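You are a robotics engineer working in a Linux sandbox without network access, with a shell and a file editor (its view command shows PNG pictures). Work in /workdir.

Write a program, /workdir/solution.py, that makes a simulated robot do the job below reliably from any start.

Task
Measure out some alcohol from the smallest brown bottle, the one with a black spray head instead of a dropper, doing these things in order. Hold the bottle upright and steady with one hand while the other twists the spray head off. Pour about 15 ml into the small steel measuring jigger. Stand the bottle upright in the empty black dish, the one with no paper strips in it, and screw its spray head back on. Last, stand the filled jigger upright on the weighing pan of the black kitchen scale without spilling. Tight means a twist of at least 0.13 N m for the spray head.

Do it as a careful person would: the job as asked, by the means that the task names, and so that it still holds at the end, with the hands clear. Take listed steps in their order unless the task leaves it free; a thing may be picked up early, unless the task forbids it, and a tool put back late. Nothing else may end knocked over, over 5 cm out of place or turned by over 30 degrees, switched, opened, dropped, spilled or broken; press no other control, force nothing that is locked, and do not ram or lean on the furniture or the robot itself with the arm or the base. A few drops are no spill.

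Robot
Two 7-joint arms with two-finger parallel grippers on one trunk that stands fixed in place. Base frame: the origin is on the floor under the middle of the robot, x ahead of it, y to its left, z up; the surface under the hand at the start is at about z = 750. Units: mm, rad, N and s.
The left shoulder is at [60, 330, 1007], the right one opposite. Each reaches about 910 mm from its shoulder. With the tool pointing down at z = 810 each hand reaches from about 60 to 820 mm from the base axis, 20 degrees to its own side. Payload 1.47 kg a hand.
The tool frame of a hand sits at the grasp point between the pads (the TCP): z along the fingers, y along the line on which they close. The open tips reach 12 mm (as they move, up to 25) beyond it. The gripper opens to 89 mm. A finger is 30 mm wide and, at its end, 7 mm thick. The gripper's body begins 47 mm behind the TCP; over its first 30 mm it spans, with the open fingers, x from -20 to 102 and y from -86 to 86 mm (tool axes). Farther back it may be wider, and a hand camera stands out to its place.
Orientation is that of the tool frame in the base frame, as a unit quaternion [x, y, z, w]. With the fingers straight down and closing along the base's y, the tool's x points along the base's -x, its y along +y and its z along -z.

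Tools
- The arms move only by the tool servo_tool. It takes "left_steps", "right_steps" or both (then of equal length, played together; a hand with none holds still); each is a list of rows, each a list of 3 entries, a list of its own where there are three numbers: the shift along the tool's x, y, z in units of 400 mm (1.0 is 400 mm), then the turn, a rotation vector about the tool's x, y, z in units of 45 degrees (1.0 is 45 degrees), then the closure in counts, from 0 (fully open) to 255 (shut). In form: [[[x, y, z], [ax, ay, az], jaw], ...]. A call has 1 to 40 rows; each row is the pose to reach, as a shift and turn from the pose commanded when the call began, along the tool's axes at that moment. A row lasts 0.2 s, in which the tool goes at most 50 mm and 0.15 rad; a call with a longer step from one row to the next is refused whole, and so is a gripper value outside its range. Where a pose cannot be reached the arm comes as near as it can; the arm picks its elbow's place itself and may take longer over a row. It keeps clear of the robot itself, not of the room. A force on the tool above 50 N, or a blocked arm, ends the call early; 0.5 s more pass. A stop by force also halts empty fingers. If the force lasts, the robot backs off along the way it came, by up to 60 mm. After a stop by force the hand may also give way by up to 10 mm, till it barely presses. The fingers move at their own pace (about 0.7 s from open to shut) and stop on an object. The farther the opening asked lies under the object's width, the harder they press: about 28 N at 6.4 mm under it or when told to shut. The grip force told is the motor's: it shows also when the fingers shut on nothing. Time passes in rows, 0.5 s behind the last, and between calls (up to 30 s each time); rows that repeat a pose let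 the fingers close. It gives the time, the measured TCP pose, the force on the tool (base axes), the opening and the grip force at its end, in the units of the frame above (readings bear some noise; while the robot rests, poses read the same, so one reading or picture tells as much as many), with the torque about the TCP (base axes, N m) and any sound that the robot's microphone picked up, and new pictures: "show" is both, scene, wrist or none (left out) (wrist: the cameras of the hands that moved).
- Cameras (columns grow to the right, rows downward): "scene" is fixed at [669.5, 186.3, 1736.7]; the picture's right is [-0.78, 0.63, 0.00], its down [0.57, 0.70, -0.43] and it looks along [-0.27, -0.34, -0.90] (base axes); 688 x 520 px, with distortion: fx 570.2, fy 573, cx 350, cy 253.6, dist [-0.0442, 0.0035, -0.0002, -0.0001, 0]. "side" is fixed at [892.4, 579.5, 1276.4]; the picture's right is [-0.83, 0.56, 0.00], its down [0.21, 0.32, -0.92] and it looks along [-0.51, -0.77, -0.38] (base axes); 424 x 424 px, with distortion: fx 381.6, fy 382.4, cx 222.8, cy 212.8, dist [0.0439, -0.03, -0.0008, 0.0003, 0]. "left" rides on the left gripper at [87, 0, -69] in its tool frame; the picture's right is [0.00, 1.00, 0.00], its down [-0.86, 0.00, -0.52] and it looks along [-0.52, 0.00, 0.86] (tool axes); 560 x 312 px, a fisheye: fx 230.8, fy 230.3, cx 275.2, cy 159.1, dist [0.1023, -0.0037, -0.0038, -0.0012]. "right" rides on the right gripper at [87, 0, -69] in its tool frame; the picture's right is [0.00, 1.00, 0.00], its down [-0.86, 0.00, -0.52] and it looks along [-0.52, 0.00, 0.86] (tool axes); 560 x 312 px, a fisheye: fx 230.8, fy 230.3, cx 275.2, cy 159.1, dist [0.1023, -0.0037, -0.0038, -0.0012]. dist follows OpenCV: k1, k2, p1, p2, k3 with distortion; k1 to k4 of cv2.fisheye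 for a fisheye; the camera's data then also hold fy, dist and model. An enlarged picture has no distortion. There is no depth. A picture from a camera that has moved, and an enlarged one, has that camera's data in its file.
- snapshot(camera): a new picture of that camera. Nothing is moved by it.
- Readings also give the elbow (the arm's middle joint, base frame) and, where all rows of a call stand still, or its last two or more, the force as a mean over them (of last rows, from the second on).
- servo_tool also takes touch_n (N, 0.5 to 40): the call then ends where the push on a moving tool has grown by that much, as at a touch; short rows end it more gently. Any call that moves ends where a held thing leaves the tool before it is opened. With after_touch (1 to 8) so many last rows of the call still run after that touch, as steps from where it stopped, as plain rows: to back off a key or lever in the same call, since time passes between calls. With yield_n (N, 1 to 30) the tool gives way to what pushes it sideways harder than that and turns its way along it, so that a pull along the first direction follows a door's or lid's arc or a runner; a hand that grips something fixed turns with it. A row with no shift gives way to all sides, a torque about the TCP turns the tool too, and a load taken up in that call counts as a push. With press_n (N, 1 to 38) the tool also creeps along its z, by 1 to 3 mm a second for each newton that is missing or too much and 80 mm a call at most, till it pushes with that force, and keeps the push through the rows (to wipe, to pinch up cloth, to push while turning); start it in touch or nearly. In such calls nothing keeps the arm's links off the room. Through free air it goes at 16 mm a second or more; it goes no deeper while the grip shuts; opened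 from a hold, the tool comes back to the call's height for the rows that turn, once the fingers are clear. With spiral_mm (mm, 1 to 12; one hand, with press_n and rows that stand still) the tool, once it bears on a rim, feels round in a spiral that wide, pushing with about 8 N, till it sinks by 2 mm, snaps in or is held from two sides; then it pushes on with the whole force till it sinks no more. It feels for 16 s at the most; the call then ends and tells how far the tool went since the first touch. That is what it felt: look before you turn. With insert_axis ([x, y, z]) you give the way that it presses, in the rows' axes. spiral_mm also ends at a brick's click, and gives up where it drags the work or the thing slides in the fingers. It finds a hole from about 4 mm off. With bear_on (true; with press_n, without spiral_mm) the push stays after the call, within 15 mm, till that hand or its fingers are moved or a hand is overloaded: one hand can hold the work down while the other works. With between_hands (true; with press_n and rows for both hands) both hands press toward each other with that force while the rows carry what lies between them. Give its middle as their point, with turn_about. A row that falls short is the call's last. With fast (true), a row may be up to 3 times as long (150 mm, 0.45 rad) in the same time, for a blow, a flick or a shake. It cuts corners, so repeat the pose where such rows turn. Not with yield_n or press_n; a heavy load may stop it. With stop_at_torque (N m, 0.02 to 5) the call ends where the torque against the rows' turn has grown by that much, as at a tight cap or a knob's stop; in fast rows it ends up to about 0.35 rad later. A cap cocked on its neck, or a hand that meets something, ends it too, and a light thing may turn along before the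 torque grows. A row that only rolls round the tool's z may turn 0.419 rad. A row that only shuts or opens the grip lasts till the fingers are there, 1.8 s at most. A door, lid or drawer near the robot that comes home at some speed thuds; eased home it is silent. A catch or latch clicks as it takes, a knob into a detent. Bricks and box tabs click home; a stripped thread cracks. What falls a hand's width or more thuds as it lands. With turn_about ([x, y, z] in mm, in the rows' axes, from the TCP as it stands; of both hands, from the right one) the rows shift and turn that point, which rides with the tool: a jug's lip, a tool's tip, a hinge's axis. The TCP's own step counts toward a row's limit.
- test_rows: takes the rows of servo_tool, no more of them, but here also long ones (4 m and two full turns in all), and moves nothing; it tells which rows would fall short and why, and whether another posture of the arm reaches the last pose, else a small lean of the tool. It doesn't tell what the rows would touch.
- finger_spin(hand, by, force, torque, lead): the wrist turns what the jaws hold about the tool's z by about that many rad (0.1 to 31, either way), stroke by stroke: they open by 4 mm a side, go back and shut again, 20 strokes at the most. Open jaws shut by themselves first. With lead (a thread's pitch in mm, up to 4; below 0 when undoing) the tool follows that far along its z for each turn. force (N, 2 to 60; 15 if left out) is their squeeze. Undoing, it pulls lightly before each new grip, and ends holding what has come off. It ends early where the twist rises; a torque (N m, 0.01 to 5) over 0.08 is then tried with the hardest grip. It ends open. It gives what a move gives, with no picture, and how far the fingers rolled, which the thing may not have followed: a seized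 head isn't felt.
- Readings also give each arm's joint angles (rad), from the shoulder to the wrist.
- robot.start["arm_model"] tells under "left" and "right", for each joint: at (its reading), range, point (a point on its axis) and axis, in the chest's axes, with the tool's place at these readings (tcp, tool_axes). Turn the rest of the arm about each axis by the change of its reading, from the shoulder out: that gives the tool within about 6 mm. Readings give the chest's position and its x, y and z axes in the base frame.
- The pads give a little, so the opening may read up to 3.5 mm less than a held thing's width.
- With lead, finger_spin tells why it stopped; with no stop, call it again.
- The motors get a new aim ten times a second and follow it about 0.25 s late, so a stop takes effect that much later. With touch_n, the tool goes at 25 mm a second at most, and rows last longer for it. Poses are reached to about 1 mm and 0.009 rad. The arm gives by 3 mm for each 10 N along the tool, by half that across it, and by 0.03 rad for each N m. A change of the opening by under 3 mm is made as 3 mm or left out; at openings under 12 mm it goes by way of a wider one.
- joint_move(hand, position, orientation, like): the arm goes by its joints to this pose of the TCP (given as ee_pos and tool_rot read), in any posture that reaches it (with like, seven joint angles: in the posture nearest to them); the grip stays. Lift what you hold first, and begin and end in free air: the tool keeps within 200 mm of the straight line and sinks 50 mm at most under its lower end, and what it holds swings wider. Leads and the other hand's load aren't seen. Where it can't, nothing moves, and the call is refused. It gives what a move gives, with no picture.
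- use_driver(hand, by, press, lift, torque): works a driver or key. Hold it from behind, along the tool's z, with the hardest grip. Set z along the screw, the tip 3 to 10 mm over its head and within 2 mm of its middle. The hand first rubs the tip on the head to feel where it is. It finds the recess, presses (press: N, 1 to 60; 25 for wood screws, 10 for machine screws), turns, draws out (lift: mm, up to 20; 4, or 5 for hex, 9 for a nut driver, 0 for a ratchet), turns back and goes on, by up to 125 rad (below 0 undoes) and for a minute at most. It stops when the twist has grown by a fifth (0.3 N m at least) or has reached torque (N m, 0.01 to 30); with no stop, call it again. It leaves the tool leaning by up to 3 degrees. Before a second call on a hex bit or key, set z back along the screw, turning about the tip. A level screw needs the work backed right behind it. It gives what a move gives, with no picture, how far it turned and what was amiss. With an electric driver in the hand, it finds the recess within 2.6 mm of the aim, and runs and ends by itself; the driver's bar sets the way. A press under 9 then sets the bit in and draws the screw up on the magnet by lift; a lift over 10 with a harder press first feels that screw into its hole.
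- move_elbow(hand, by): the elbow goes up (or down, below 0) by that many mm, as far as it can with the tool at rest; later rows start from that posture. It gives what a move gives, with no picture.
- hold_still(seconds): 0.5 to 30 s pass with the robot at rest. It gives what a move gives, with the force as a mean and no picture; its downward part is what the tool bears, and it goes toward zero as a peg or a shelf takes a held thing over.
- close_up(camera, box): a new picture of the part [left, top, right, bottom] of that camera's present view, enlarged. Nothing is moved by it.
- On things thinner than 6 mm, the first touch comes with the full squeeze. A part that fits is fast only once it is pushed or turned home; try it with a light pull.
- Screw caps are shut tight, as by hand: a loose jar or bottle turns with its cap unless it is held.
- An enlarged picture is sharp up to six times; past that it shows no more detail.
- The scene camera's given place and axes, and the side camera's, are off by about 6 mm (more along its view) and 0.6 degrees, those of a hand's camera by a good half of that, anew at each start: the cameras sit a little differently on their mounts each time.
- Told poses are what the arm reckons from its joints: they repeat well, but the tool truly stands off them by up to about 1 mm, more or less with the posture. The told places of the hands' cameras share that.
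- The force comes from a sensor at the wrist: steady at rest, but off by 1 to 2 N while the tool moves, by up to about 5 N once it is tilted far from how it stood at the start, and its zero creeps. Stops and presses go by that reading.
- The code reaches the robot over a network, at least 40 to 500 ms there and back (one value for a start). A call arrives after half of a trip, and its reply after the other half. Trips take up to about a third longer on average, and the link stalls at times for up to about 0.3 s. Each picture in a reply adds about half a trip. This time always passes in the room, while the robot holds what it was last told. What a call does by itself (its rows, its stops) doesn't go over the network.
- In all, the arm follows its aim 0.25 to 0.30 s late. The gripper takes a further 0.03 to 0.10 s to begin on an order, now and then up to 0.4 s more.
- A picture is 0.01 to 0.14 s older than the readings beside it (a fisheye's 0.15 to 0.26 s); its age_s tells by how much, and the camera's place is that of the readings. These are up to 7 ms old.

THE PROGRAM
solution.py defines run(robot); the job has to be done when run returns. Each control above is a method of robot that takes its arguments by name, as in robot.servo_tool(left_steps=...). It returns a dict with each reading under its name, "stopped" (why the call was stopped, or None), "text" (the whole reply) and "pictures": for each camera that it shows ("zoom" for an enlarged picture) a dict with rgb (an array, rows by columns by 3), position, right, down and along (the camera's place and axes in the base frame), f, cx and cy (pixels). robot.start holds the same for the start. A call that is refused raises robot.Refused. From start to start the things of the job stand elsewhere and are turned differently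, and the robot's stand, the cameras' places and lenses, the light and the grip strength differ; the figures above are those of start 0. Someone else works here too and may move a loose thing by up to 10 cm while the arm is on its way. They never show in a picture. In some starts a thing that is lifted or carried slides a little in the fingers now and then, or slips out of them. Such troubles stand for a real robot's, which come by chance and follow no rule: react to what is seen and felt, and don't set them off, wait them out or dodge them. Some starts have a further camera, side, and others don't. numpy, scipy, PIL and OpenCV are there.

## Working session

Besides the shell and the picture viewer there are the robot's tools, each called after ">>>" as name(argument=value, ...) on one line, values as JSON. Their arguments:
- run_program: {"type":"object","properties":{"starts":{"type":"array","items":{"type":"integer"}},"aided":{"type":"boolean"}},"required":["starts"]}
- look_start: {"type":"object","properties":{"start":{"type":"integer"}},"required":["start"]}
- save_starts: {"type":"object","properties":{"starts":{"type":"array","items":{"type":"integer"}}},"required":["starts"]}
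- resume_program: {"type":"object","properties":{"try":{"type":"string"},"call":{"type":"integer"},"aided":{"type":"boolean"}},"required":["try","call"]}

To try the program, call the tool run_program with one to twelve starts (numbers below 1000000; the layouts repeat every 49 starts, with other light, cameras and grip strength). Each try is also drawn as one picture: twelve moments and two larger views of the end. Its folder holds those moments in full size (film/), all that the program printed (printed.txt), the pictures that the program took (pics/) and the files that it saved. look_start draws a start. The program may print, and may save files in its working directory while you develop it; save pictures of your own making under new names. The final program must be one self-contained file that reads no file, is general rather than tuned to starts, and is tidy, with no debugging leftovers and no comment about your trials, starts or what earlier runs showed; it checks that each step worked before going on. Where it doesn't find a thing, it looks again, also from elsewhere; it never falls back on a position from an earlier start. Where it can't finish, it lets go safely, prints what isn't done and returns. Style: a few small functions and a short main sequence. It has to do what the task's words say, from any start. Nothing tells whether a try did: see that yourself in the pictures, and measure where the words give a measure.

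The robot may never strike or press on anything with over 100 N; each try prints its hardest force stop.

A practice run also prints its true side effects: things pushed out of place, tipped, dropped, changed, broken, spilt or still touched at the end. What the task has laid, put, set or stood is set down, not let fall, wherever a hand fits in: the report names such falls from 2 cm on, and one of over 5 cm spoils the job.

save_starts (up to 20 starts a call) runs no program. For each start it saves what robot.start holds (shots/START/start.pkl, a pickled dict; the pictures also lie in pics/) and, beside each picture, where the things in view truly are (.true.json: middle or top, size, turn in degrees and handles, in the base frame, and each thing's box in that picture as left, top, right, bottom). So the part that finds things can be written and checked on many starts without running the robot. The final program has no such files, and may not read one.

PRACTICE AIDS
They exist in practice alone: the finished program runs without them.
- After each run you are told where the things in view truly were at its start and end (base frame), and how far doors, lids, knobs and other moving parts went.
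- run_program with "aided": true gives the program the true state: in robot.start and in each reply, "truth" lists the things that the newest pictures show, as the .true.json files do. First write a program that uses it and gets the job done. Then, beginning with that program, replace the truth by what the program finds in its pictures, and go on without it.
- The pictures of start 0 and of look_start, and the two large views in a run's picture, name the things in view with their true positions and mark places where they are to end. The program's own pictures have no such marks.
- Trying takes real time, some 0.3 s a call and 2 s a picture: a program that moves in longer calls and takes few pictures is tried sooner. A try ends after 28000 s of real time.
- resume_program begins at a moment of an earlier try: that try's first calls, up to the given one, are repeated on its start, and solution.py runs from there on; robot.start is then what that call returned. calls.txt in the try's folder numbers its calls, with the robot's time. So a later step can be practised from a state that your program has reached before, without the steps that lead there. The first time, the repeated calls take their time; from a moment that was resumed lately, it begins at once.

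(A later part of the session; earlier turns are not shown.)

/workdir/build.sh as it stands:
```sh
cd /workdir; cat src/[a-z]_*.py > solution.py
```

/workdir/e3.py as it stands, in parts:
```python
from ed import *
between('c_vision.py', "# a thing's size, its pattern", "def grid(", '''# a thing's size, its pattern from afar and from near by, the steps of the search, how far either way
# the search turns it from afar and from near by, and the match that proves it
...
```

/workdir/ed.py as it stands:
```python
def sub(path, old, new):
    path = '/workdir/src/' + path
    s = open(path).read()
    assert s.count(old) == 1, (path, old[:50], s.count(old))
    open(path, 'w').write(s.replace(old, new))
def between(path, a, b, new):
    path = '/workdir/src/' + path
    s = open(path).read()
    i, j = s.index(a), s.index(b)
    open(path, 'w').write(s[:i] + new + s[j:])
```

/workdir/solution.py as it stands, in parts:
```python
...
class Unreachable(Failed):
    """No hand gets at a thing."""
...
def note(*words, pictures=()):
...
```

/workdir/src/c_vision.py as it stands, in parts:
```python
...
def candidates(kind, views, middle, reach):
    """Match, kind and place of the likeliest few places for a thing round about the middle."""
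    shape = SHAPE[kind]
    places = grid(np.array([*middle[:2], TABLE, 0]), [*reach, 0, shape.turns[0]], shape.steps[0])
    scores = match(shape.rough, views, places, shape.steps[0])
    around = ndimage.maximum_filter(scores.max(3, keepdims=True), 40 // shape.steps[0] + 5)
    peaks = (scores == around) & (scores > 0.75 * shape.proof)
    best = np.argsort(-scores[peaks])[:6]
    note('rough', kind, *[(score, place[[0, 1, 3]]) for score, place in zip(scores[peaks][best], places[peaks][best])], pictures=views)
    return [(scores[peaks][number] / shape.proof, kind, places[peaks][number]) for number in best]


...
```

View /workdir/v/d.png

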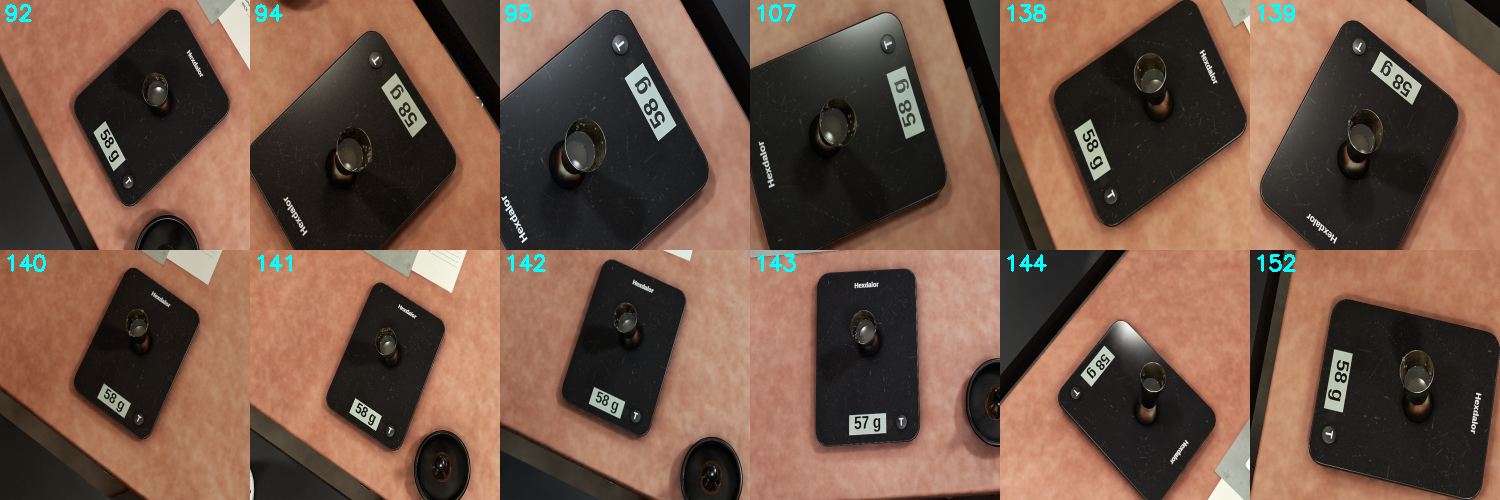

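```bash
cd /workdir && for s in 94 140; do grep -A24 "^# neck" runs/082_start$s/log.txt | sed 's/F \[.*\] Tz [-0-9.]* //; s/it found no way there; nothing moved//' | cut -c1-130 | grep -v servo; grep " joint " runs/082_start$s/log.txt | grep "1100" | sed 's/F \[.*\] Tz [-0-9.]* //' | cut -c1-110; done
```

```text
# neck bottle 0.93 [298.9 -82.8 755.    0. ] [299.4 -82.2 755.    0. ] | true [300, -83, 755, 0, 47] v44
# refused joint_move [ 369.5  218.6 1049. ] [ 2.  -1.3 -0.8  2.2 -0.9  1.9 -2.8] 
# refused joint_move [352.1 287.7 990. ] [ 1.7 -0.4 -1.6  2.1 -0.1  1.7 -2.3] 
154 259.8 l joint [408.6 384.  989.4 -92.9  61. ] w 21.6 q [ 1.6  0.  -2.   2.   0.3  1.7 -2. ]   head[396, 364, 914, 35, -146]
# refused joint_move [352.1 287.7 990. ] [ 1.7 -0.4 -1.6  2.1 -0.1  1.7 -2.3] 
# refused joint_move [ 369.5  218.6 1049. ] [-0.7  1.7  2.5  2.1 -1.1  2.4 -2.5] 
# refused joint_move [ 369.5  218.6 1049. ] [-1.   0.4  1.7  1.8  2.8 -1.4 -0.2] 
# refused joint_move [ 719.9  267.  1044.3] [ 0.3  0.2 -0.1  1.9  1.5  0.1 -1.1] 
# refused joint_move [ 636.8  273.9 1040.5] [ 1.   0.1 -1.1  2.   0.9  0.9 -1.5] 
# refused joint_move [ 369.5  218.6 1049. ] [ 1.8  0.3 -1.7  1.8 -2.8 -1.4 -1. ] 
# refused joint_move [ 698.8  371.6 1209.7] [ 1.7  0.2 -1.9  1.9 -1.2  0.1 -1.5] 
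155 263.1 l joint [ 565.9  539.6 1064.4  -99.   121.7] w 21.6 q [ 1.6  0.1 -1.9  2.  -0.4  0.9 -1.8]   head[574, 560, 988, 33, -15
156 265.3 l joint [ 698.8  371.  1209.6 -154.9  162. ] w 21.6 q [ 1.7  0.2 -1.9  1.9 -1.2  0.1 -1.5]   head[734, 385, 1171, 73, 13
# refused joint_move [ 369.5  218.6 1049. ] [ 1.8  0.3 -1.7  1.8 -2.8 -1.4 -1. ] 
# refused joint_move [ 592.4  147.  1123.2] [ 1.7  0.3 -1.8  1.9 -2.  -0.6 -1.2] 
# refused joint_move [ 369.5  218.6 1049. ] [-1.3 -0.1  1.5  1.8 -3.  -1.3 -0.8] 
157 268.8 l joint [ 586.1  145.4 1118.   149.   147.5] w 21.6 q [ 0.2  0.  -0.2  1.9 -2.1 -0.6 -1.1]   head[613, 125, 1062, 59, 83
# refused joint_move [ 369.5  218.6 1049. ] [-1.3 -0.1  1.5  1.8 -3.  -1.3 -0.8] 
158 270.7 l joint [ 459.9  141.6 1083.8  131.3  126. ] w 21.6 q [-0.5 -0.1  0.6  1.8 -2.5 -1.  -0.9]   head[474, 122, 1009, 37, 73
159 272.6 l joint [ 369.5  218.6 1049.4  126.3   90.1] w 21.6 q [-1.3 -0.2  1.5  1.8 -3.  -1.4 -0.8]   head[369, 219, 968, 1, 73]
160 None l test_ every row is in reach
2 8.7 r joint [ 450.1 -189.8 1100.1    0.    75.1] w 88.8 q [ 0.6 -0.4 -0.1  2.1 -0.2  1.2  0.5]   head[725, -
13 26.8 l joint [ 439.8  520.1 1100.3  -39.9   65. ] w 88.8 q [ 0.6 -0.7 -1.   2.  -0.2  1.3 -0.9]  
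# neck bottle 0.86 [ 272.6 -380.9  755.     0. ] [ 273.  -379.2  755.     0. ] | true [273, -381, 755, 0, -116] v43
# refused joint_move [ 356.3 -450.5 1049. ] [-1.8  0.4  1.8  1.9  2.7 -1.4 -1.2] 
151 257.6 r joint [ 646.8 -558.  1189.5  -21.1   19.4] w 22.0 q [-0.6 -0.   0.4  2.   1.4 -0.1 -1.2]   head[684, -571, 1153, 71, 3
# refused joint_move [ 356.3 -450.5 1049. ] [-1.8  0.4  1.8  1.9  2.7 -1.4 -1.2] 
# refused joint_move [ 529.3 -590.6 1037.9] [-1.2  0.2  1.1  1.9  2.1 -0.8 -1.2] 
# refused joint_move [ 356.3 -450.5 1049. ] [ 1.3 -0.4 -1.3  1.9  2.7 -1.4 -1.3] 
# refused joint_move [ 492.3 -591.6 1189.9] [ 0.3 -0.2 -0.5  1.9  2.1 -0.7 -1.2] 
152 260.1 r joint [ 573.9 -587.5 1226.5  -41.3   17.6] w 22.0 q [-0.1 -0.1 -0.   1.9  1.7 -0.4 -1.2]   head[607, -611, 1193, 74, -
153 261.7 r joint [ 492.  -591.3 1190.3  -67.    35.6] w 22.0 q [ 0.3 -0.2 -0.5  1.9  2.1 -0.7 -1.2]   head[517, -619, 1139, 62, -
154 263.9 r joint [ 355.8 -450.5 1049.2 -102.8   89.9] w 22.0 q [ 1.3 -0.4 -1.3  1.9  2.7 -1.4 -1.2]   head[355, -453, 966, 0, -87
155 None r test_ every row is in reach
# turned 70.06 False
2 8.7 r joint [ 450.5 -189.6 1100.2    0.2   75.1] w 88.8 q [ 0.9 -0.5 -0.4  2.1 -0.3  1.2  0.6]  
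219 409.8 r joint [ 439.9 -520.1 1100.3   40.1   64.5] w 88.8 q [-1.6  0.8  1.7  1.4  2.6 -1.5  2.4]  
```

```bash
cd /workdir && sed -n 186,189p src/c_vision.py && python - <<'E'
from ed import *
sub('c_vision.py','''    note('rough', kind, *[(score, place[[0, 1, 3]]) for score, place in zip(scores[peaks][best], places[peaks][best])], pictures=views)''','''    note('rough', kind, *zip(scores[peaks][best], places[peaks][best][:, [0, 1, 3]]), pictures=views)''')
E
sh build.sh && cat >> solution.py <<'E'


real_come_over, CALLS = come_over, []


def come_over(twister, place, heading):
    CALLS.append(0)
    if len(CALLS) == 2:
        note('FORCED', heading)
        raise Unreachable('forced')
    real_come_over(twister, place, heading)
E
```

```text
    peaks = (scores == around) & (scores > 0.75 * shape.proof)
    best = np.argsort(-scores[peaks])[:6]
    note('rough', kind, *[(score, place[[0, 1, 3]]) for score, place in zip(scores[peaks][best], places[peaks][best])], pictures=views)
    return [(scores[peaks][number] / shape.proof, kind, places[peaks][number]) for number in best]
```

>>> run_program(starts=[94,141,140,142,138,144], aided=true)

```text
start 94: the program ran to its end; ended at 419 s after 226 calls; force stops 0; side effects: none; picture: runs/083_start94/film.png
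truly, at the start (base frame, mm): spray bottle middle [725.0, -144.0, 790.0], turned -50.0 degrees; jigger middle [711.0, 132.0, 793.0], turned -115.0 degrees; empty dish middle [300.0, -84.0, 765.0], turned 112.0 degrees; kitchen scale pan top [388.0, 130.0, 768.0], turned -90.0 degrees; kitchen scale middle [370.0, 130.0, 759.0], turned -90.0 degrees; kitchen scale tare button middle [284.0, 75.0, 769.0], slid to -0.0 (shut 0.0, open 2.0); record card middle [598.0, 114.0, 751.0], turned -88.0 degrees
truly, at the end (base frame, mm): spray bottle middle [298.0, -85.0, 795.0], turned -74.0 degrees; jigger middle [386.0, 130.0, 811.0], turned -83.0 degrees; empty dish middle [300.0, -84.0, 765.0], turned 112.0 degrees; kitchen scale pan top [388.0, 130.0, 768.0], turned -90.0 degrees; used glove middle [591.0, 398.0, 764.0]; ink pad middle [560.0, 675.0, 758.0], turned -90.0 degrees; metal sheet middle [629.0, -488.0, 751.0], turned -93.0 degrees; scent menu middle [620.0, 397.0, 751.0], turned -88.0 degrees; candle jar middle [689.0, -401.0, 798.0], turned -20.0 degrees; rubber stamp middle [495.0, 785.0, 789.0], turned -90.0 degrees; metal sheet middle [633.0, 324.0, 750.0], turned -89.0 degrees; fork middle [712.0, 551.0, 757.0], turned 150.0 degrees
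truly, parts that move: kitchen scale tare button slides from 0 (shut) to 2 (open) mm: -0 at the start, -0 to -0 on the way, -0 at the end; spray button slides from 0 (shut) to 4 (open) mm: -0 at the start, -0 to -0 on the way, -0 at the end

start 141: the program ran to its end; ended at 382 s after 228 calls; force stops 0; side effects: none; picture: runs/083_start141/film.png
truly, at the start (base frame, mm): spray bottle middle [725.0, -144.0, 790.0], turned -50.0 degrees; jigger middle [919.0, 131.0, 793.0], turned -85.0 degrees; empty dish middle [281.0, -41.0, 765.0], turned 169.0 degrees; kitchen scale pan top [388.0, 130.0, 768.0], turned -90.0 degrees; kitchen scale middle [370.0, 130.0, 759.0], turned -90.0 degrees; kitchen scale tare button middle [284.0, 75.0, 769.0], slid to -0.0 (shut 0.0, open 2.0); record card middle [598.0, 114.0, 751.0], turned -88.0 degrees
truly, at the end (base frame, mm): spray bottle middle [281.0, -40.0, 795.0], turned -61.0 degrees; jigger middle [385.0, 120.0, 811.0], turned -33.0 degrees; empty dish middle [281.0, -41.0, 765.0], turned 169.0 degrees; kitchen scale pan top [388.0, 130.0, 768.0], turned -90.0 degrees; used glove middle [591.0, 398.0, 764.0]; ink pad middle [560.0, 675.0, 758.0], turned -90.0 degrees; metal sheet middle [629.0, -488.0, 751.0], turned -93.0 degrees; scent menu middle [620.0, 397.0, 751.0], turned -88.0 degrees; candle jar middle [689.0, -401.0, 798.0], turned -20.0 degrees; rubber stamp middle [495.0, 785.0, 789.0], turned -90.0 degrees; metal sheet middle [633.0, 324.0, 750.0], turned -89.0 degrees; fork middle [712.0, 552.0, 757.0], turned 150.0 degrees
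truly, parts that move: kitchen scale tare button slides from 0 (shut) to 2 (open) mm: -0 at the start, -0 to -0 on the way, -0 at the end; spray button slides from 0 (shut) to 4 (open) mm: -0 at the start, -0 to -0 on the way, -0 at the end

start 140: the program ran to its end; ended at 436 s after 237 calls; force stops 0; side effects: none; picture: runs/083_start140/film.png
truly, at the start (base frame, mm): spray bottle middle [725.0, -194.0, 790.0], turned -50.0 degrees; jigger middle [754.0, -84.0, 793.0], turned -78.0 degrees; empty dish middle [273.0, -381.0, 765.0], turned 58.0 degrees; kitchen scale pan top [388.0, 80.0, 768.0], turned -90.0 degrees; kitchen scale middle [370.0, 80.0, 759.0], turned -90.0 degrees; kitchen scale tare button middle [284.0, 25.0, 769.0], slid to -0.0 (shut 0.0, open 2.0); spray button middle [725.0, -194.0, 854.0], slid to -0.0 (shut 0.0, open 4.0); spray head middle [725.0, -194.0, 801.0], turned -50.0 degrees
truly, at the end (base frame, mm): spray bottle middle [272.0, -381.0, 795.0], turned -89.0 degrees; jigger middle [384.0, 78.0, 811.0], turned -65.0 degrees; empty dish middle [273.0, -381.0, 765.0], turned 58.0 degrees; kitchen scale pan top [388.0, 80.0, 768.0], turned -90.0 degrees; spray button middle [272.0, -381.0, 859.0], slid to -0.0 (shut 0.0, open 4.0); spray head middle [272.0, -381.0, 806.0], turned -62.0 degrees; ink pad middle [560.0, 625.0, 758.0], turned -90.0 degrees; rubber stamp middle [495.0, 735.0, 789.0], turned -90.0 degrees; metal sheet middle [629.0, -538.0, 751.0], turned -93.0 degrees; candle jar middle [689.0, -451.0, 798.0], turned -20.0 degrees; used glove middle [591.0, 348.0, 764.0]; scent menu middle [620.0, 347.0, 751.0], turned -88.0 degrees; dial middle [520.0, 825.0, 798.0], turned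 to 0.0 degrees (shut 0.0, open 355.0); fork middle [712.0, 501.0, 757.0], turned 150.0 degrees; gift card middle [610.0, 745.0, 750.0], turned -86.0 degrees
truly, parts that move: kitchen scale tare button slides from 0 (shut) to 2 (open) mm: -0 at the start, -0 to -0 on the way, -0 at the end; spray button slides from 0 (shut) to 4 (open) mm: -0 at the start, -0 to -0 on the way, -0 at the end; dial turns from 0 (shut) to 355 (open) degrees: 0 at the start, 0 to 0 on the way, 0 at the end

start 142: the program ran to its end; ended at 447 s after 223 calls; force stops 0; side effects: none; picture: runs/083_start142/film.png
truly, at the start (base frame, mm): spray bottle middle [725.0, -144.0, 790.0], turned -50.0 degrees; jigger middle [723.0, 97.0, 793.0], turned -90.0 degrees; empty dish middle [252.0, -80.0, 765.0], turned 5.0 degrees; kitchen scale pan top [388.0, 130.0, 768.0], turned -90.0 degrees; kitchen scale middle [370.0, 130.0, 759.0], turned -90.0 degrees; kitchen scale tare button middle [284.0, 75.0, 769.0], slid to -0.0 (shut 0.0, open 2.0); spray button middle [725.0, -144.0, 854.0], slid to -0.0 (shut 0.0, open 4.0); spray head middle [725.0, -144.0, 801.0], turned -50.0 degrees; record card middle [598.0, 114.0, 751.0], turned -88.0 degrees
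truly, at the end (base frame, mm): spray bottle middle [250.0, -80.0, 795.0], turned -74.0 degrees; jigger middle [385.0, 126.0, 811.0], turned -122.0 degrees; empty dish middle [252.0, -80.0, 765.0], turned 5.0 degrees; kitchen scale pan top [388.0, 130.0, 768.0], turned -90.0 degrees; used glove middle [591.0, 398.0, 764.0]; ink pad middle [560.0, 675.0, 758.0], turned -90.0 degrees; metal sheet middle [629.0, -488.0, 751.0], turned -93.0 degrees; scent menu middle [620.0, 397.0, 751.0], turned -88.0 degrees; candle jar middle [689.0, -401.0, 798.0], turned -20.0 degrees; rubber stamp middle [495.0, 785.0, 789.0], turned -90.0 degrees; metal sheet middle [633.0, 324.0, 750.0], turned -89.0 degrees; fork middle [712.0, 551.0, 757.0], turned 150.0 degrees
truly, parts that move: kitchen scale tare button slides from 0 (shut) to 2 (open) mm: -0 at the start, -0 to -0 on the way, -0 at the end; spray button slides from 0 (shut) to 4 (open) mm: -0 at the start, -0 to -0 on the way, -0 at the end

start 138: the program ran to its end; ended at 384 s after 224 calls; force stops 0; side effects: none; picture: runs/083_start138/film.png
truly, at the start (base frame, mm): spray bottle middle [725.0, -144.0, 790.0], turned -50.0 degrees; jigger middle [788.0, -92.0, 793.0], turned -82.0 degrees; empty dish middle [323.0, -147.0, 765.0], turned 173.0 degrees; kitchen scale pan top [388.0, 130.0, 768.0], turned -90.0 degrees; kitchen scale middle [370.0, 130.0, 759.0], turned -90.0 degrees; kitchen scale tare button middle [284.0, 75.0, 769.0], slid to -0.0 (shut 0.0, open 2.0); record card middle [598.0, 114.0, 751.0], turned -88.0 degrees
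truly, at the end (base frame, mm): spray bottle middle [323.0, -148.0, 795.0], turned -122.0 degrees; jigger middle [383.0, 128.0, 811.0], turned -94.0 degrees; empty dish middle [323.0, -147.0, 765.0], turned 173.0 degrees; kitchen scale pan top [388.0, 130.0, 768.0], turned -90.0 degrees; used glove middle [591.0, 398.0, 764.0]; ink pad middle [560.0, 675.0, 758.0], turned -90.0 degrees; metal sheet middle [629.0, -488.0, 751.0], turned -93.0 degrees; scent menu middle [620.0, 397.0, 751.0], turned -88.0 degrees; candle jar middle [689.0, -401.0, 798.0], turned -20.0 degrees; rubber stamp middle [495.0, 785.0, 789.0], turned -90.0 degrees; metal sheet middle [633.0, 324.0, 750.0], turned -89.0 degrees; fork middle [712.0, 551.0, 757.0], turned 150.0 degrees
truly, parts that move: kitchen scale tare button slides from 0 (shut) to 2 (open) mm: -0 at the start, -0 to -0 on the way, -0 at the end; spray button slides from 0 (shut) to 4 (open) mm: -0 at the start, -0 to -0 on the way, -0 at the end

start 144: the program ran to its end; ended at 418 s after 219 calls; force stops 0; side effects: none; picture: runs/083_start144/film.png
truly, at the start (base frame, mm): spray bottle middle [725.0, -144.0, 790.0], turned -50.0 degrees; jigger middle [704.0, 110.0, 793.0], turned -149.0 degrees; empty dish middle [431.0, -110.0, 765.0], turned 6.0 degrees; kitchen scale pan top [388.0, 130.0, 768.0], turned -90.0 degrees; kitchen scale middle [370.0, 130.0, 759.0], turned -90.0 degrees; kitchen scale tare button middle [284.0, 75.0, 769.0], slid to -0.0 (shut 0.0, open 2.0)
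truly, at the end (base frame, mm): spray bottle middle [432.0, -110.0, 795.0], turned -54.0 degrees; jigger middle [388.0, 136.0, 811.0], turned -77.0 degrees; empty dish middle [431.0, -110.0, 765.0], turned 6.0 degrees; kitchen scale pan top [388.0, 130.0, 768.0], turned -90.0 degrees; used glove middle [591.0, 398.0, 764.0]; ink pad middle [560.0, 675.0, 758.0], turned -90.0 degrees; metal sheet middle [629.0, -488.0, 751.0], turned -93.0 degrees; scent menu middle [620.0, 397.0, 751.0], turned -88.0 degrees; candle jar middle [689.0, -401.0, 798.0], turned -20.0 degrees; rubber stamp middle [495.0, 785.0, 789.0], turned -90.0 degrees; metal sheet middle [633.0, 324.0, 750.0], turned -89.0 degrees; fork middle [712.0, 551.0, 757.0], turned 150.0 degrees
truly, parts that move: kitchen scale tare button slides from 0 (shut) to 2 (open) mm: -0 at the start, -0 to -0 on the way, -0 at the end; spray button slides from 0 (shut) to 4 (open) mm: -0 at the start, -0 to -0 on the way, -0 at the end
```

```bash
cd /workdir && cp solution_076.py solution.py; python ev.py 83; for d in runs/083_*; do echo $d; awk '/FORCED/{f=1} f&&/turned/{exit} f' $d/log.txt | sed 's/F \[.*\] Tz [-0-9.]* //; s/it found no way there; nothing moved//; s/q \[[^]]*\]//' | grep -v "test_\|close" | awk 'NR==1||/joint|fine|refused/' | cut -c1-110; awk '/FORCED/{f=1} f&&/turned/{exit} f' $d/log.txt | wc -l; done
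```

```text
94 | slid(0.85,-0.7) final 15.67 | pour 79 [9.3, 11.7, 13.1, 14.9] turned 362.46
138 | slid(0.83,1.7) final 14.92 | pour 79 [12.4, 13.1, 14.2, 14.9] turned 363.41
140 | 27:search dish slid(0.83,0.6) final 14.92 | pour 78 [10.0, 11.3, 12.4, 14.5] turned 362.04
141 | slid(0.91,-1.7) final 14.92 | pour 79 [11.0, 11.3, 13.4, 14.5] turned 361.82
142 | slid(0.84,-1.3) final 15.67 | pour 79 [10.3, 12.0, 14.2, 15.3] turned 362.07
144 | slid(0.90,0.6) final 14.92 | pour 78 [7.8, 11.7, 12.4, 13.8] turned 362.07
runs/083_start138
# FORCED -127.02
# fine bottle 0.17 [ 296.6 -162.4  755.     0. ] | true [323, -148, 755, 0, -123] v44
158 246.1 l joint [ 440.   519.6 1099.9  -40.1   64.9] w 88.8   
159 248.9 l joint [ 334.3  -81.5 1002.5 -100.1   15.1] w 88.8   
165 259.6 r joint [ 381.8 -333.2 1049.4 -100.    89.9] w 21.6    head[381, -336, 966, 0, -72]
21
runs/083_start140
# FORCED -100.84
# fine bottle 0.24 [ 303.  -357.4  755.     0. ] | true [273, -382, 755, 0, -89] v56
170 282.6 l joint [ 440.5  519.4 1100.1  -40.    64.8] w 88.4   
171 286.5 l joint [ 316.9 -332.1 1003.  -131.5   15.2] w 88.4   
177 299.6 r joint [ 356.5 -450.  1048.8 -132.    90.1] w 22.0    head[355, -451, 967, 0, -96]
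22
runs/083_start141
# FORCED -18.23
# fine bottle 0.33 [280.4 -39.6 755.    0. ] | true [282, -40, 755, 0, -60] v44
161 243.5 l joint [ 440.   519.9 1099.9  -40.2   64.9] w 88.8   
162 246.6 l joint [ 336.8   -6.1 1002.6 -148.2   15. ] w 88.8   
168 256.6 r joint [ 360.2 -279.9 1049.1 -148.    89.9] w 21.6    head[360, -280, 967, 0, -151]
22
runs/083_start142
# FORCED -148.07
# fine bottle 0.35 [250.2 -79.2 755.    0. ] | true [249, -80, 755, 0, -73] v44
157 293.7 l joint [ 440.1  520.  1099.8  -39.9   64.9] w 89.0   
158 296.4 l joint [ 284.3  -23.9 1002.4 -122.    14.9] w 89.0   
164 308.9 r joint [ 344.2 -299.5 1048.9 -121.8   89.9] w 21.8    head[344, -301, 966, 0, -22]
21
runs/083_start144
# FORCED -12.68
# fine bottle 0.39 [ 432.8 -110.4  755.     0. ] | true [433, -110, 755, 0, -53] v42
153 269.8 l joint [ 439.9  520.  1100.   -40.1   64.9] w 88.8   
154 272.6 l joint [ 448.4  -46.7 1002.8 -104.1   15.1] w 88.8   
160 284.6 r joint [ 437.  -315.4 1049.3 -104.    90.1] w 22.0    head[437, -315, 967, 0, -117]
21
runs/083_start94
# FORCED -134.83
# fine bottle 0.34 [298.8 -84.  755.    0. ] | true [299, -85, 755, 0, -73] v44
159 269.6 l joint [ 440.1  520.5 1100.1  -39.8   64.9] w 88.8    head[453, -509, 1021, 25, 128]
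160 272.4 l joint [ 320.1  -22.7 1002.5 -109.1   14.9] w 88.8    head[453, -510, 1021, 25, 128]
166 284.0 r joint [ 369.9 -302.1 1049.  -109.5   89.9] w 22.1    head[370, -302, 967, 0, -22]
22
```

```bash
cd /workdir; sh build.sh
```

```text
(no output)
```

>>> run_program(starts=[157,158,159,160,161,162,163,164,165,166,167,168], aided=true)

```text
start 157: the program ran to its end; ended at 471 s after 229 calls; force stops 0; side effects: none; picture: runs/084_start157/film.png
truly, at the start (base frame, mm): spray bottle middle [725.0, -144.0, 790.0], turned -50.0 degrees; jigger middle [723.0, 97.0, 793.0], turned -90.0 degrees; empty dish middle [448.0, -125.0, 765.0], turned -39.0 degrees; kitchen scale pan top [388.0, 130.0, 768.0], turned -90.0 degrees; spray button middle [725.0, -144.0, 854.0], slid to -0.0 (shut 0.0, open 4.0); spray head middle [725.0, -144.0, 801.0], turned -50.0 degrees; kitchen scale middle [370.0, 130.0, 759.0], turned -90.0 degrees; kitchen scale tare button middle [284.0, 75.0, 769.0], slid to -0.0 (shut 0.0, open 2.0); scent strip middle [733.0, -299.0, 783.0], turned -120.0 degrees
truly, at the end (base frame, mm): spray bottle middle [447.0, -126.0, 795.0], turned -63.0 degrees; jigger middle [386.0, 130.0, 811.0], turned -106.0 degrees; empty dish middle [448.0, -125.0, 765.0], turned -39.0 degrees; kitchen scale pan top [388.0, 130.0, 768.0], turned -90.0 degrees; used glove middle [591.0, 398.0, 764.0]; ink pad middle [560.0, 675.0, 758.0], turned -90.0 degrees; metal sheet middle [629.0, -488.0, 751.0], turned -93.0 degrees; scent menu middle [620.0, 397.0, 751.0], turned -88.0 degrees; candle jar middle [689.0, -401.0, 798.0], turned -20.0 degrees; rubber stamp middle [495.0, 785.0, 789.0], turned -90.0 degrees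; metal sheet middle [633.0, 324.0, 750.0], turned -89.0 degrees; fork middle [712.0, 551.0, 757.0], turned 150.0 degrees
truly, parts that move: spray button slides from 0 (shut) to 4 (open) mm: -0 at the start, -0 to -0 on the way, -0 at the end; kitchen scale tare button slides from 0 (shut) to 2 (open) mm: -0 at the start, -0 to -0 on the way, -0 at the end

start 158: the program ran to its end; ended at 433 s after 217 calls; force stops 0; side effects: none; picture: runs/084_start158/film.png
truly, at the start (base frame, mm): spray bottle middle [725.0, -94.0, 790.0], turned -50.0 degrees; jigger middle [723.0, 147.0, 793.0], turned -90.0 degrees; empty dish middle [279.0, -245.0, 765.0], turned 168.0 degrees; kitchen scale pan top [388.0, 180.0, 768.0], turned -90.0 degrees; kitchen scale middle [370.0, 180.0, 759.0], turned -90.0 degrees; kitchen scale tare button middle [284.0, 125.0, 769.0], slid to -0.0 (shut 0.0, open 2.0); record card middle [598.0, 164.0, 751.0], turned -88.0 degrees; spray button middle [725.0, -94.0, 854.0], slid to -0.0 (shut 0.0, open 4.0)
truly, at the end (base frame, mm): spray bottle middle [277.0, -245.0, 795.0], turned -99.0 degrees; jigger middle [386.0, 178.0, 811.0], turned -128.0 degrees; empty dish middle [279.0, -245.0, 765.0], turned 168.0 degrees; kitchen scale pan top [388.0, 180.0, 768.0], turned -90.0 degrees; used glove middle [591.0, 448.0, 764.0]; scent menu middle [620.0, 447.0, 751.0], turned -88.0 degrees; spray button middle [277.0, -245.0, 859.0], slid to -0.0 (shut 0.0, open 4.0); metal sheet middle [629.0, -438.0, 751.0], turned -93.0 degrees; ink pad middle [560.0, 725.0, 758.0], turned -90.0 degrees; spray head middle [277.0, -245.0, 806.0], turned -39.0 degrees; metal sheet middle [633.0, 374.0, 750.0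], turned -89.0 degrees; paper straw middle [611.0, 329.0, 756.0], turned 177.0 degrees; candle jar middle [689.0, -351.0, 798.0], turned -20.0 degrees; scent menu middle [640.0, 320.0, 751.0], turned -91.0 degrees; instruction card middle [635.0, 313.0, 752.0], turned -90.0 degrees
truly, parts that move: kitchen scale tare button slides from 0 (shut) to 2 (open) mm: -0 at the start, -0 to -0 on the way, -0 at the end; spray button slides from 0 (shut) to 4 (open) mm: -0 at the start, -0 to -0 on the way, -0 at the end

start 159: the program ran to its end; ended at 430 s after 216 calls; force stops 0; side effects: none; picture: runs/084_start159/film.png
truly, at the start (base frame, mm): spray bottle middle [725.0, -94.0, 790.0], turned -50.0 degrees; jigger middle [723.0, 147.0, 793.0], turned -90.0 degrees; empty dish middle [274.0, -96.0, 765.0], turned 161.0 degrees; kitchen scale pan top [388.0, 180.0, 768.0], turned -90.0 degrees; kitchen scale middle [370.0, 180.0, 759.0], turned -90.0 degrees; kitchen scale tare button middle [284.0, 125.0, 769.0], slid to -0.0 (shut 0.0, open 2.0); record card middle [598.0, 164.0, 751.0], turned -88.0 degrees; paper straw middle [611.0, 329.0, 756.0], turned 177.0 degrees; instruction card middle [635.0, 313.0, 752.0], turned -90.0 degrees; scent menu middle [640.0, 320.0, 751.0], turned -91.0 degrees; metal sheet middle [633.0, 374.0, 750.0], turned -89.0 degrees; used glove middle [591.0, 448.0, 764.0]; scent menu middle [620.0, 447.0, 751.0], turned -88.0 degrees; paper straw middle [695.0, 66.0, 754.0], turned -92.0 degrees; scent strip middle [732.0, 291.0, 752.0], turned 95.0 degrees
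truly, at the end (base frame, mm): spray bottle middle [271.0, -97.0, 795.0], turned -137.0 degrees; jigger middle [388.0, 176.0, 811.0], turned -126.0 degrees; empty dish middle [274.0, -96.0, 765.0], turned 161.0 degrees; kitchen scale pan top [388.0, 180.0, 768.0], turned -90.0 degrees; used glove middle [591.0, 448.0, 764.0]; scent menu middle [620.0, 447.0, 751.0], turned -88.0 degrees; metal sheet middle [629.0, -438.0, 751.0], turned -93.0 degrees; ink pad middle [560.0, 725.0, 758.0], turned -90.0 degrees; metal sheet middle [633.0, 374.0, 750.0], turned -89.0 degrees; paper straw middle [611.0, 329.0, 756.0], turned 177.0 degrees; candle jar middle [689.0, -351.0, 798.0], turned -20.0 degrees; scent menu middle [640.0, 320.0, 751.0], turned -91.0 degrees; instruction card middle [635.0, 313.0, 752.0], turned -90.0 degrees
truly, parts that move: kitchen scale tare button slides from 0 (shut) to 2 (open) mm: -0 at the start, -0 to -0 on the way, -0 at the end; spray button slides from 0 (shut) to 4 (open) mm: -0 at the start, -0 to -0 on the way, -0 at the end

start 160: the program ran to its end; ended at 466 s after 226 calls; force stops 0; side effects: none; picture: runs/084_start160/film.png
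truly, at the start (base frame, mm): spray bottle middle [725.0, -144.0, 790.0], turned -50.0 degrees; jigger middle [720.0, 130.0, 793.0], turned -117.0 degrees; empty dish middle [318.0, -256.0, 765.0], turned -110.0 degrees; kitchen scale pan top [388.0, 130.0, 768.0], turned -90.0 degrees; kitchen scale middle [370.0, 130.0, 759.0], turned -90.0 degrees; kitchen scale tare button middle [284.0, 75.0, 769.0], slid to -0.0 (shut 0.0, open 2.0); record card middle [598.0, 114.0, 751.0], turned -88.0 degrees; paper straw middle [611.0, 279.0, 756.0], turned 177.0 degrees
truly, at the end (base frame, mm): spray bottle middle [319.0, -256.0, 795.0], turned -88.0 degrees; jigger middle [382.0, 128.0, 811.0], turned -112.0 degrees; empty dish middle [318.0, -256.0, 765.0], turned -110.0 degrees; kitchen scale pan top [388.0, 130.0, 768.0], turned -90.0 degrees; spray button middle [319.0, -256.0, 859.0], slid to -0.0 (shut 0.0, open 4.0); used glove middle [591.0, 398.0, 764.0]; ink pad middle [560.0, 675.0, 758.0], turned -90.0 degrees; spray head middle [319.0, -256.0, 806.0], turned -28.0 degrees; metal sheet middle [629.0, -488.0, 751.0], turned -93.0 degrees; scent menu middle [620.0, 397.0, 751.0], turned -88.0 degrees; candle jar middle [689.0, -401.0, 798.0], turned -20.0 degrees; rubber stamp middle [495.0, 785.0, 789.0], turned -90.0 degrees; metal sheet middle [633.0, 324.0, 750.0], turned -89.0 degrees; fork middle [712.0, 552.0, 757.0], turned 150.0 degrees
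truly, parts that move: kitchen scale tare button slides from 0 (shut) to 2 (open) mm: -0 at the start, -0 to -0 on the way, -0 at the end; spray button slides from 0 (shut) to 4 (open) mm: -0 at the start, -0 to -0 on the way, -0 at the end

start 161: the program ran to its end; ended at 270 s after 177 calls; force stops 0; side effects: none; picture: runs/084_start161/film.png
truly, at the start (base frame, mm): spray bottle middle [725.0, -94.0, 790.0], turned -50.0 degrees; jigger middle [721.0, 164.0, 793.0], turned 90.0 degrees; empty dish middle [297.0, 16.0, 765.0], turned 1.0 degrees; kitchen scale pan top [388.0, 180.0, 768.0], turned -90.0 degrees; kitchen scale middle [370.0, 180.0, 759.0], turned -90.0 degrees; kitchen scale tare button middle [284.0, 125.0, 769.0], slid to -0.0 (shut 0.0, open 2.0); spray button middle [725.0, -94.0, 854.0], slid to -0.0 (shut 0.0, open 4.0); spray head middle [725.0, -94.0, 801.0], turned -50.0 degrees; candle jar middle [689.0, -351.0, 798.0], turned -20.0 degrees; scent strip middle [733.0, -249.0, 783.0], turned -120.0 degrees
truly, at the end (base frame, mm): spray bottle middle [298.0, 17.0, 795.0], turned -31.0 degrees; jigger middle [500.0, -49.0, 793.0], turned 143.0 degrees; empty dish middle [297.0, 16.0, 765.0], turned 1.0 degrees; kitchen scale pan top [388.0, 180.0, 768.0], turned -90.0 degrees; used glove middle [591.0, 448.0, 764.0]; scent menu middle [620.0, 447.0, 751.0], turned -88.0 degrees; metal sheet middle [629.0, -438.0, 751.0], turned -93.0 degrees; ink pad middle [560.0, 725.0, 758.0], turned -90.0 degrees; metal sheet middle [633.0, 374.0, 750.0], turned -89.0 degrees; paper straw middle [611.0, 329.0, 756.0], turned 177.0 degrees; candle jar middle [689.0, -351.0, 798.0], turned -20.0 degrees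; scent menu middle [640.0, 320.0, 751.0], turned -91.0 degrees; instruction card middle [635.0, 313.0, 752.0], turned -90.0 degrees
truly, parts that move: kitchen scale tare button slides from 0 (shut) to 2 (open) mm: -0 at the start, -0 to -0 on the way, -0 at the end; spray button slides from 0 (shut) to 4 (open) mm: -0 at the start, -0 to -0 on the way, -0 at the end
Not done: screwing the spray head on; standing 15 ml on the scale (the right hand lost what it held).

start 162: the program ran to its end; ended at 398 s after 214 calls; force stops 0; side effects: none; picture: runs/084_start162/film.png
truly, at the start (base frame, mm): spray bottle middle [725.0, -144.0, 790.0], turned -50.0 degrees; jigger middle [720.0, 125.0, 793.0], turned 35.0 degrees; empty dish middle [375.0, -123.0, 765.0], turned -123.0 degrees; kitchen scale pan top [388.0, 130.0, 768.0], turned -90.0 degrees; kitchen scale middle [370.0, 130.0, 759.0], turned -90.0 degrees; kitchen scale tare button middle [284.0, 75.0, 769.0], slid to -0.0 (shut 0.0, open 2.0); record card middle [598.0, 114.0, 751.0], turned -88.0 degrees
truly, at the end (base frame, mm): spray bottle middle [376.0, -123.0, 795.0], turned -57.0 degrees; jigger middle [387.0, 129.0, 811.0], turned 76.0 degrees; empty dish middle [375.0, -123.0, 765.0], turned -122.0 degrees; kitchen scale pan top [388.0, 130.0, 768.0], turned -90.0 degrees; used glove middle [591.0, 398.0, 764.0]; ink pad middle [560.0, 675.0, 758.0], turned -90.0 degrees; metal sheet middle [629.0, -488.0, 751.0], turned -93.0 degrees; scent menu middle [620.0, 397.0, 751.0], turned -88.0 degrees; candle jar middle [689.0, -401.0, 798.0], turned -20.0 degrees; rubber stamp middle [495.0, 785.0, 789.0], turned -90.0 degrees; metal sheet middle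 [633.0, 324.0, 750.0], turned -89.0 degrees; fork middle [712.0, 552.0, 757.0], turned 150.0 degrees
truly, parts that move: kitchen scale tare button slides from 0 (shut) to 2 (open) mm: -0 at the start, -0 to -0 on the way, -0 at the end; spray button slides from 0 (shut) to 4 (open) mm: -0 at the start, -0 to -0 on the way, -0 at the end

start 163: the program ran to its end; ended at 400 s after 229 calls; force stops 0; side effects: none; picture: runs/084_start163/film.png
truly, at the start (base frame, mm): spray bottle middle [725.0, -94.0, 790.0], turned -50.0 degrees; jigger middle [723.0, 147.0, 793.0], turned -90.0 degrees; empty dish middle [336.0, -74.0, 765.0], turned 56.0 degrees; kitchen scale pan top [388.0, 180.0, 768.0], turned -90.0 degrees; kitchen scale middle [370.0, 180.0, 759.0], turned -90.0 degrees; kitchen scale tare button middle [284.0, 125.0, 769.0], slid to -0.0 (shut 0.0, open 2.0); record card middle [598.0, 164.0, 751.0], turned -88.0 degrees; spray button middle [725.0, -94.0, 854.0], slid to -0.0 (shut 0.0, open 4.0); paper straw middle [611.0, 329.0, 756.0], turned 177.0 degrees; spray head middle [725.0, -94.0, 801.0], turned -50.0 degrees; instruction card middle [635.0, 313.0, 752.0], turned -90.0 degrees; scent menu middle [640.0, 320.0, 751.0], turned -91.0 degrees; metal sheet middle [633.0, 374.0, 750.0], turned -89.0 degrees; used glove middle [591.0, 448.0, 764.0]; candle jar middle [689.0, -351.0, 798.0], turned -20.0 degrees; scent strip middle [733.0, -249.0, 783.0], turned -120.0 degrees
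truly, at the end (base frame, mm): spray bottle middle [333.0, -75.0, 795.0], turned -33.0 degrees; jigger middle [389.0, 180.0, 811.0], turned -42.0 degrees; empty dish middle [336.0, -74.0, 765.0], turned 56.0 degrees; kitchen scale pan top [388.0, 180.0, 768.0], turned -90.0 degrees; used glove middle [591.0, 448.0, 764.0]; scent menu middle [620.0, 447.0, 751.0], turned -88.0 degrees; metal sheet middle [629.0, -438.0, 751.0], turned -93.0 degrees; ink pad middle [560.0, 725.0, 758.0], turned -90.0 degrees; metal sheet middle [633.0, 374.0, 750.0], turned -89.0 degrees; paper straw middle [611.0, 329.0, 756.0], turned 177.0 degrees; candle jar middle [689.0, -351.0, 798.0], turned -20.0 degrees; scent menu middle [640.0, 320.0, 751.0], turned -91.0 degrees; instruction card middle [635.0, 313.0, 752.0], turned -90.0 degrees
truly, parts that move: kitchen scale tare button slides from 0 (shut) to 2 (open) mm: -0 at the start, -0 to -0 on the way, -0 at the end; spray button slides from 0 (shut) to 4 (open) mm: -0 at the start, -0 to -0 on the way, -0 at the end

start 164: the program ran to its end; ended at 374 s after 212 calls; force stops 0; side effects: none; picture: runs/084_start164/film.png
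truly, at the start (base frame, mm): spray bottle middle [725.0, -44.0, 790.0], turned -50.0 degrees; jigger middle [720.0, 222.0, 793.0], turned 166.0 degrees; empty dish middle [319.0, -225.0, 765.0], turned -104.0 degrees; kitchen scale pan top [388.0, 230.0, 768.0], turned -90.0 degrees; kitchen scale middle [370.0, 230.0, 759.0], turned -90.0 degrees; kitchen scale tare button middle [284.0, 175.0, 769.0], slid to -0.0 (shut 0.0, open 2.0); record card middle [598.0, 214.0, 751.0], turned -88.0 degrees; paper straw middle [611.0, 379.0, 756.0], turned 177.0 degrees; instruction card middle [635.0, 363.0, 752.0], turned -90.0 degrees; scent menu middle [640.0, 370.0, 751.0], turned -91.0 degrees; metal sheet middle [633.0, 424.0, 750.0], turned -89.0 degrees
truly, at the end (base frame, mm): spray bottle middle [317.0, -226.0, 795.0], turned -99.0 degrees; jigger middle [385.0, 227.0, 811.0], turned 142.0 degrees; empty dish middle [319.0, -225.0, 765.0], turned -104.0 degrees; kitchen scale pan top [388.0, 230.0, 768.0], turned -90.0 degrees; used glove middle [591.0, 498.0, 764.0]; scent menu middle [620.0, 497.0, 751.0], turned -88.0 degrees; spray button middle [317.0, -226.0, 859.0], slid to -0.0 (shut 0.0, open 4.0); paper straw middle [611.0, 379.0, 756.0], turned 177.0 degrees; metal sheet middle [633.0, 424.0, 750.0], turned -89.0 degrees; spray head middle [317.0, -226.0, 806.0], turned -39.0 degrees; metal sheet middle [629.0, -388.0, 751.0], turned -93.0 degrees; instruction card middle [635.0, 363.0, 752.0], turned -90.0 degrees; scent menu middle [640.0, 370.0, 751.0], turned -91.0 degrees; ink pad middle [560.0, 775.0, 758.0], turned -90.0 degrees
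truly, parts that move: kitchen scale tare button slides from 0 (shut) to 2 (open) mm: -0 at the start, -0 to -0 on the way, -0 at the end; spray button slides from 0 (shut) to 4 (open) mm: -0 at the start, -0 to -0 on the way, -0 at the end

start 165: the program ran to its end; ended at 397 s after 210 calls; force stops 0; side effects: none; picture: runs/084_start165/film.png
truly, at the start (base frame, mm): spray bottle middle [725.0, -94.0, 790.0], turned -50.0 degrees; jigger middle [723.0, 147.0, 793.0], turned -90.0 degrees; empty dish middle [365.0, -169.0, 765.0], turned 89.0 degrees; kitchen scale pan top [388.0, 180.0, 768.0], turned -90.0 degrees; kitchen scale middle [370.0, 180.0, 759.0], turned -90.0 degrees; kitchen scale tare button middle [284.0, 125.0, 769.0], slid to -0.0 (shut 0.0, open 2.0); record card middle [598.0, 164.0, 751.0], turned -88.0 degrees; paper straw middle [611.0, 329.0, 756.0], turned 177.0 degrees
truly, at the end (base frame, mm): spray bottle middle [366.0, -166.0, 795.0], turned -86.0 degrees; jigger middle [387.0, 175.0, 811.0], turned -119.0 degrees; empty dish middle [365.0, -169.0, 765.0], turned 89.0 degrees; kitchen scale pan top [388.0, 180.0, 768.0], turned -90.0 degrees; used glove middle [591.0, 448.0, 764.0]; scent menu middle [620.0, 447.0, 751.0], turned -88.0 degrees; metal sheet middle [629.0, -438.0, 751.0], turned -93.0 degrees; ink pad middle [560.0, 725.0, 758.0], turned -90.0 degrees; metal sheet middle [633.0, 374.0, 750.0], turned -89.0 degrees; paper straw middle [611.0, 329.0, 756.0], turned 177.0 degrees; candle jar middle [689.0, -351.0, 798.0], turned -20.0 degrees; spray button middle [366.0, -166.0, 859.0], slid to -0.0 (shut 0.0, open 4.0); scent menu middle [640.0, 320.0, 751.0], turned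 -91.0 degrees; instruction card middle [635.0, 313.0, 752.0], turned -90.0 degrees; spray head middle [366.0, -166.0, 806.0], turned -24.0 degrees
truly, parts that move: kitchen scale tare button slides from 0 (shut) to 2 (open) mm: -0 at the start, -0 to -0 on the way, -0 at the end; spray button slides from 0 (shut) to 4 (open) mm: -0 at the start, -0 to -0 on the way, -0 at the end

start 166: the program ran to its end; ended at 425 s after 233 calls; force stops 0; side effects: none; picture: runs/084_start166/film.png
truly, at the start (base frame, mm): spray bottle middle [725.0, -44.0, 790.0], turned -50.0 degrees; jigger middle [755.0, 65.0, 793.0], turned -2.0 degrees; empty dish middle [253.0, -188.0, 765.0], turned -37.0 degrees; kitchen scale pan top [388.0, 230.0, 768.0], turned -90.0 degrees; kitchen scale tare button middle [284.0, 175.0, 769.0], slid to -0.0 (shut 0.0, open 2.0); kitchen scale middle [370.0, 230.0, 759.0], turned -90.0 degrees; record card middle [598.0, 214.0, 751.0], turned -88.0 degrees
truly, at the end (base frame, mm): spray bottle middle [253.0, -188.0, 795.0], turned -125.0 degrees; jigger middle [384.0, 223.0, 811.0], turned 20.0 degrees; empty dish middle [253.0, -188.0, 765.0], turned -37.0 degrees; kitchen scale pan top [388.0, 230.0, 768.0], turned -90.0 degrees; used glove middle [591.0, 498.0, 764.0]; scent menu middle [620.0, 497.0, 751.0], turned -88.0 degrees; paper straw middle [611.0, 379.0, 756.0], turned 177.0 degrees; metal sheet middle [633.0, 424.0, 750.0], turned -89.0 degrees; metal sheet middle [629.0, -388.0, 751.0], turned -93.0 degrees; instruction card middle [635.0, 363.0, 752.0], turned -90.0 degrees; scent menu middle [640.0, 370.0, 751.0], turned -91.0 degrees; ink pad middle [560.0, 775.0, 758.0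], turned -90.0 degrees
truly, parts that move: kitchen scale tare button slides from 0 (shut) to 2 (open) mm: -0 at the start, -0 to -0 on the way, -0 at the end; spray button slides from 0 (shut) to 4 (open) mm: -0 at the start, -0 to -0 on the way, -0 at the end

start 167: the program ran to its end; ended at 400 s after 216 calls; force stops 0; side effects: none; picture: runs/084_start167/film.png
truly, at the start (base frame, mm): spray bottle middle [725.0, -194.0, 790.0], turned -50.0 degrees; jigger middle [714.0, 67.0, 793.0], turned 3.0 degrees; empty dish middle [406.0, -265.0, 765.0], turned -145.0 degrees; kitchen scale pan top [388.0, 80.0, 768.0], turned -90.0 degrees; kitchen scale middle [370.0, 80.0, 759.0], turned -90.0 degrees; kitchen scale tare button middle [284.0, 25.0, 769.0], slid to -0.0 (shut 0.0, open 2.0); paper straw middle [611.0, 229.0, 756.0], turned 177.0 degrees; record card middle [598.0, 64.0, 751.0], turned -88.0 degrees; instruction card middle [635.0, 213.0, 752.0], turned -90.0 degrees; scent menu middle [640.0, 220.0, 751.0], turned -91.0 degrees; used glove middle [591.0, 348.0, 764.0]; metal sheet middle [633.0, 274.0, 750.0], turned -89.0 degrees; spray button middle [725.0, -194.0, 854.0], slid to -0.0 (shut 0.0, open 4.0); scent menu middle [620.0, 347.0, 751.0], turned -88.0 degrees; spray head middle [725.0, -194.0, 801.0], turned -50.0 degrees; scent strip middle [732.0, 191.0, 752.0], turned 95.0 degrees
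truly, at the end (base frame, mm): spray bottle middle [406.0, -266.0, 795.0], turned -25.0 degrees; jigger middle [387.0, 80.0, 811.0], turned 37.0 degrees; empty dish middle [406.0, -265.0, 765.0], turned -145.0 degrees; kitchen scale pan top [388.0, 80.0, 768.0], turned -90.0 degrees; spray button middle [406.0, -266.0, 859.0], slid to -0.0 (shut 0.0, open 4.0); spray head middle [406.0, -266.0, 806.0], turned 34.0 degrees; ink pad middle [560.0, 625.0, 758.0], turned -90.0 degrees; rubber stamp middle [495.0, 735.0, 789.0], turned -90.0 degrees; metal sheet middle [629.0, -538.0, 751.0], turned -93.0 degrees; candle jar middle [689.0, -451.0, 798.0], turned -20.0 degrees; used glove middle [591.0, 348.0, 764.0]; scent menu middle [620.0, 347.0, 751.0], turned -88.0 degrees; dial middle [520.0, 825.0, 798.0], turned to 0.0 degrees (shut 0.0, open 355.0); fork middle [712.0, 501.0, 757.0], turned 150.0 degrees; gift card middle [610.0, 745.0, 750.0], turned -86.0 degrees
truly, parts that move: kitchen scale tare button slides from 0 (shut) to 2 (open) mm: -0 at the start, -0 to -0 on the way, -0 at the end; spray button slides from 0 (shut) to 4 (open) mm: -0 at the start, -0 to -0 on the way, -0 at the end; dial turns from 0 (shut) to 355 (open) degrees: 0 at the start, 0 to 0 on the way, 0 at the end

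start 168: the program ran to its end; ended at 445 s after 214 calls; force stops 0; side effects: none; picture: runs/084_start168/film.png
truly, at the start (base frame, mm): spray bottle middle [725.0, -44.0, 790.0], turned -50.0 degrees; jigger middle [929.0, 229.0, 793.0], turned -17.0 degrees; empty dish middle [275.0, 37.0, 765.0], turned 59.0 degrees; kitchen scale pan top [388.0, 230.0, 768.0], turned -90.0 degrees; kitchen scale tare button middle [284.0, 175.0, 769.0], slid to -0.0 (shut 0.0, open 2.0); kitchen scale middle [370.0, 230.0, 759.0], turned -90.0 degrees
truly, at the end (base frame, mm): spray bottle middle [274.0, 36.0, 795.0], turned -67.0 degrees; jigger middle [388.0, 229.0, 811.0], turned -7.0 degrees; empty dish middle [275.0, 37.0, 765.0], turned 59.0 degrees; kitchen scale pan top [388.0, 230.0, 768.0], turned -90.0 degrees; used glove middle [591.0, 498.0, 764.0]; scent menu middle [620.0, 497.0, 751.0], turned -88.0 degrees; paper straw middle [611.0, 379.0, 756.0], turned 177.0 degrees; metal sheet middle [633.0, 424.0, 750.0], turned -89.0 degrees; metal sheet middle [629.0, -388.0, 751.0], turned -93.0 degrees; instruction card middle [635.0, 363.0, 752.0], turned -90.0 degrees; scent menu middle [640.0, 370.0, 751.0], turned -91.0 degrees; ink pad middle [560.0, 775.0, 758.0], turned -90.0 degrees
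truly, parts that move: kitchen scale tare button slides from 0 (shut) to 2 (open) mm: -0 at the start, -0 to -0 on the way, -0 at the end; spray button slides from 0 (shut) to 4 (open) mm: -0 at the start, -0 to -0 on the way, -0 at the end
```

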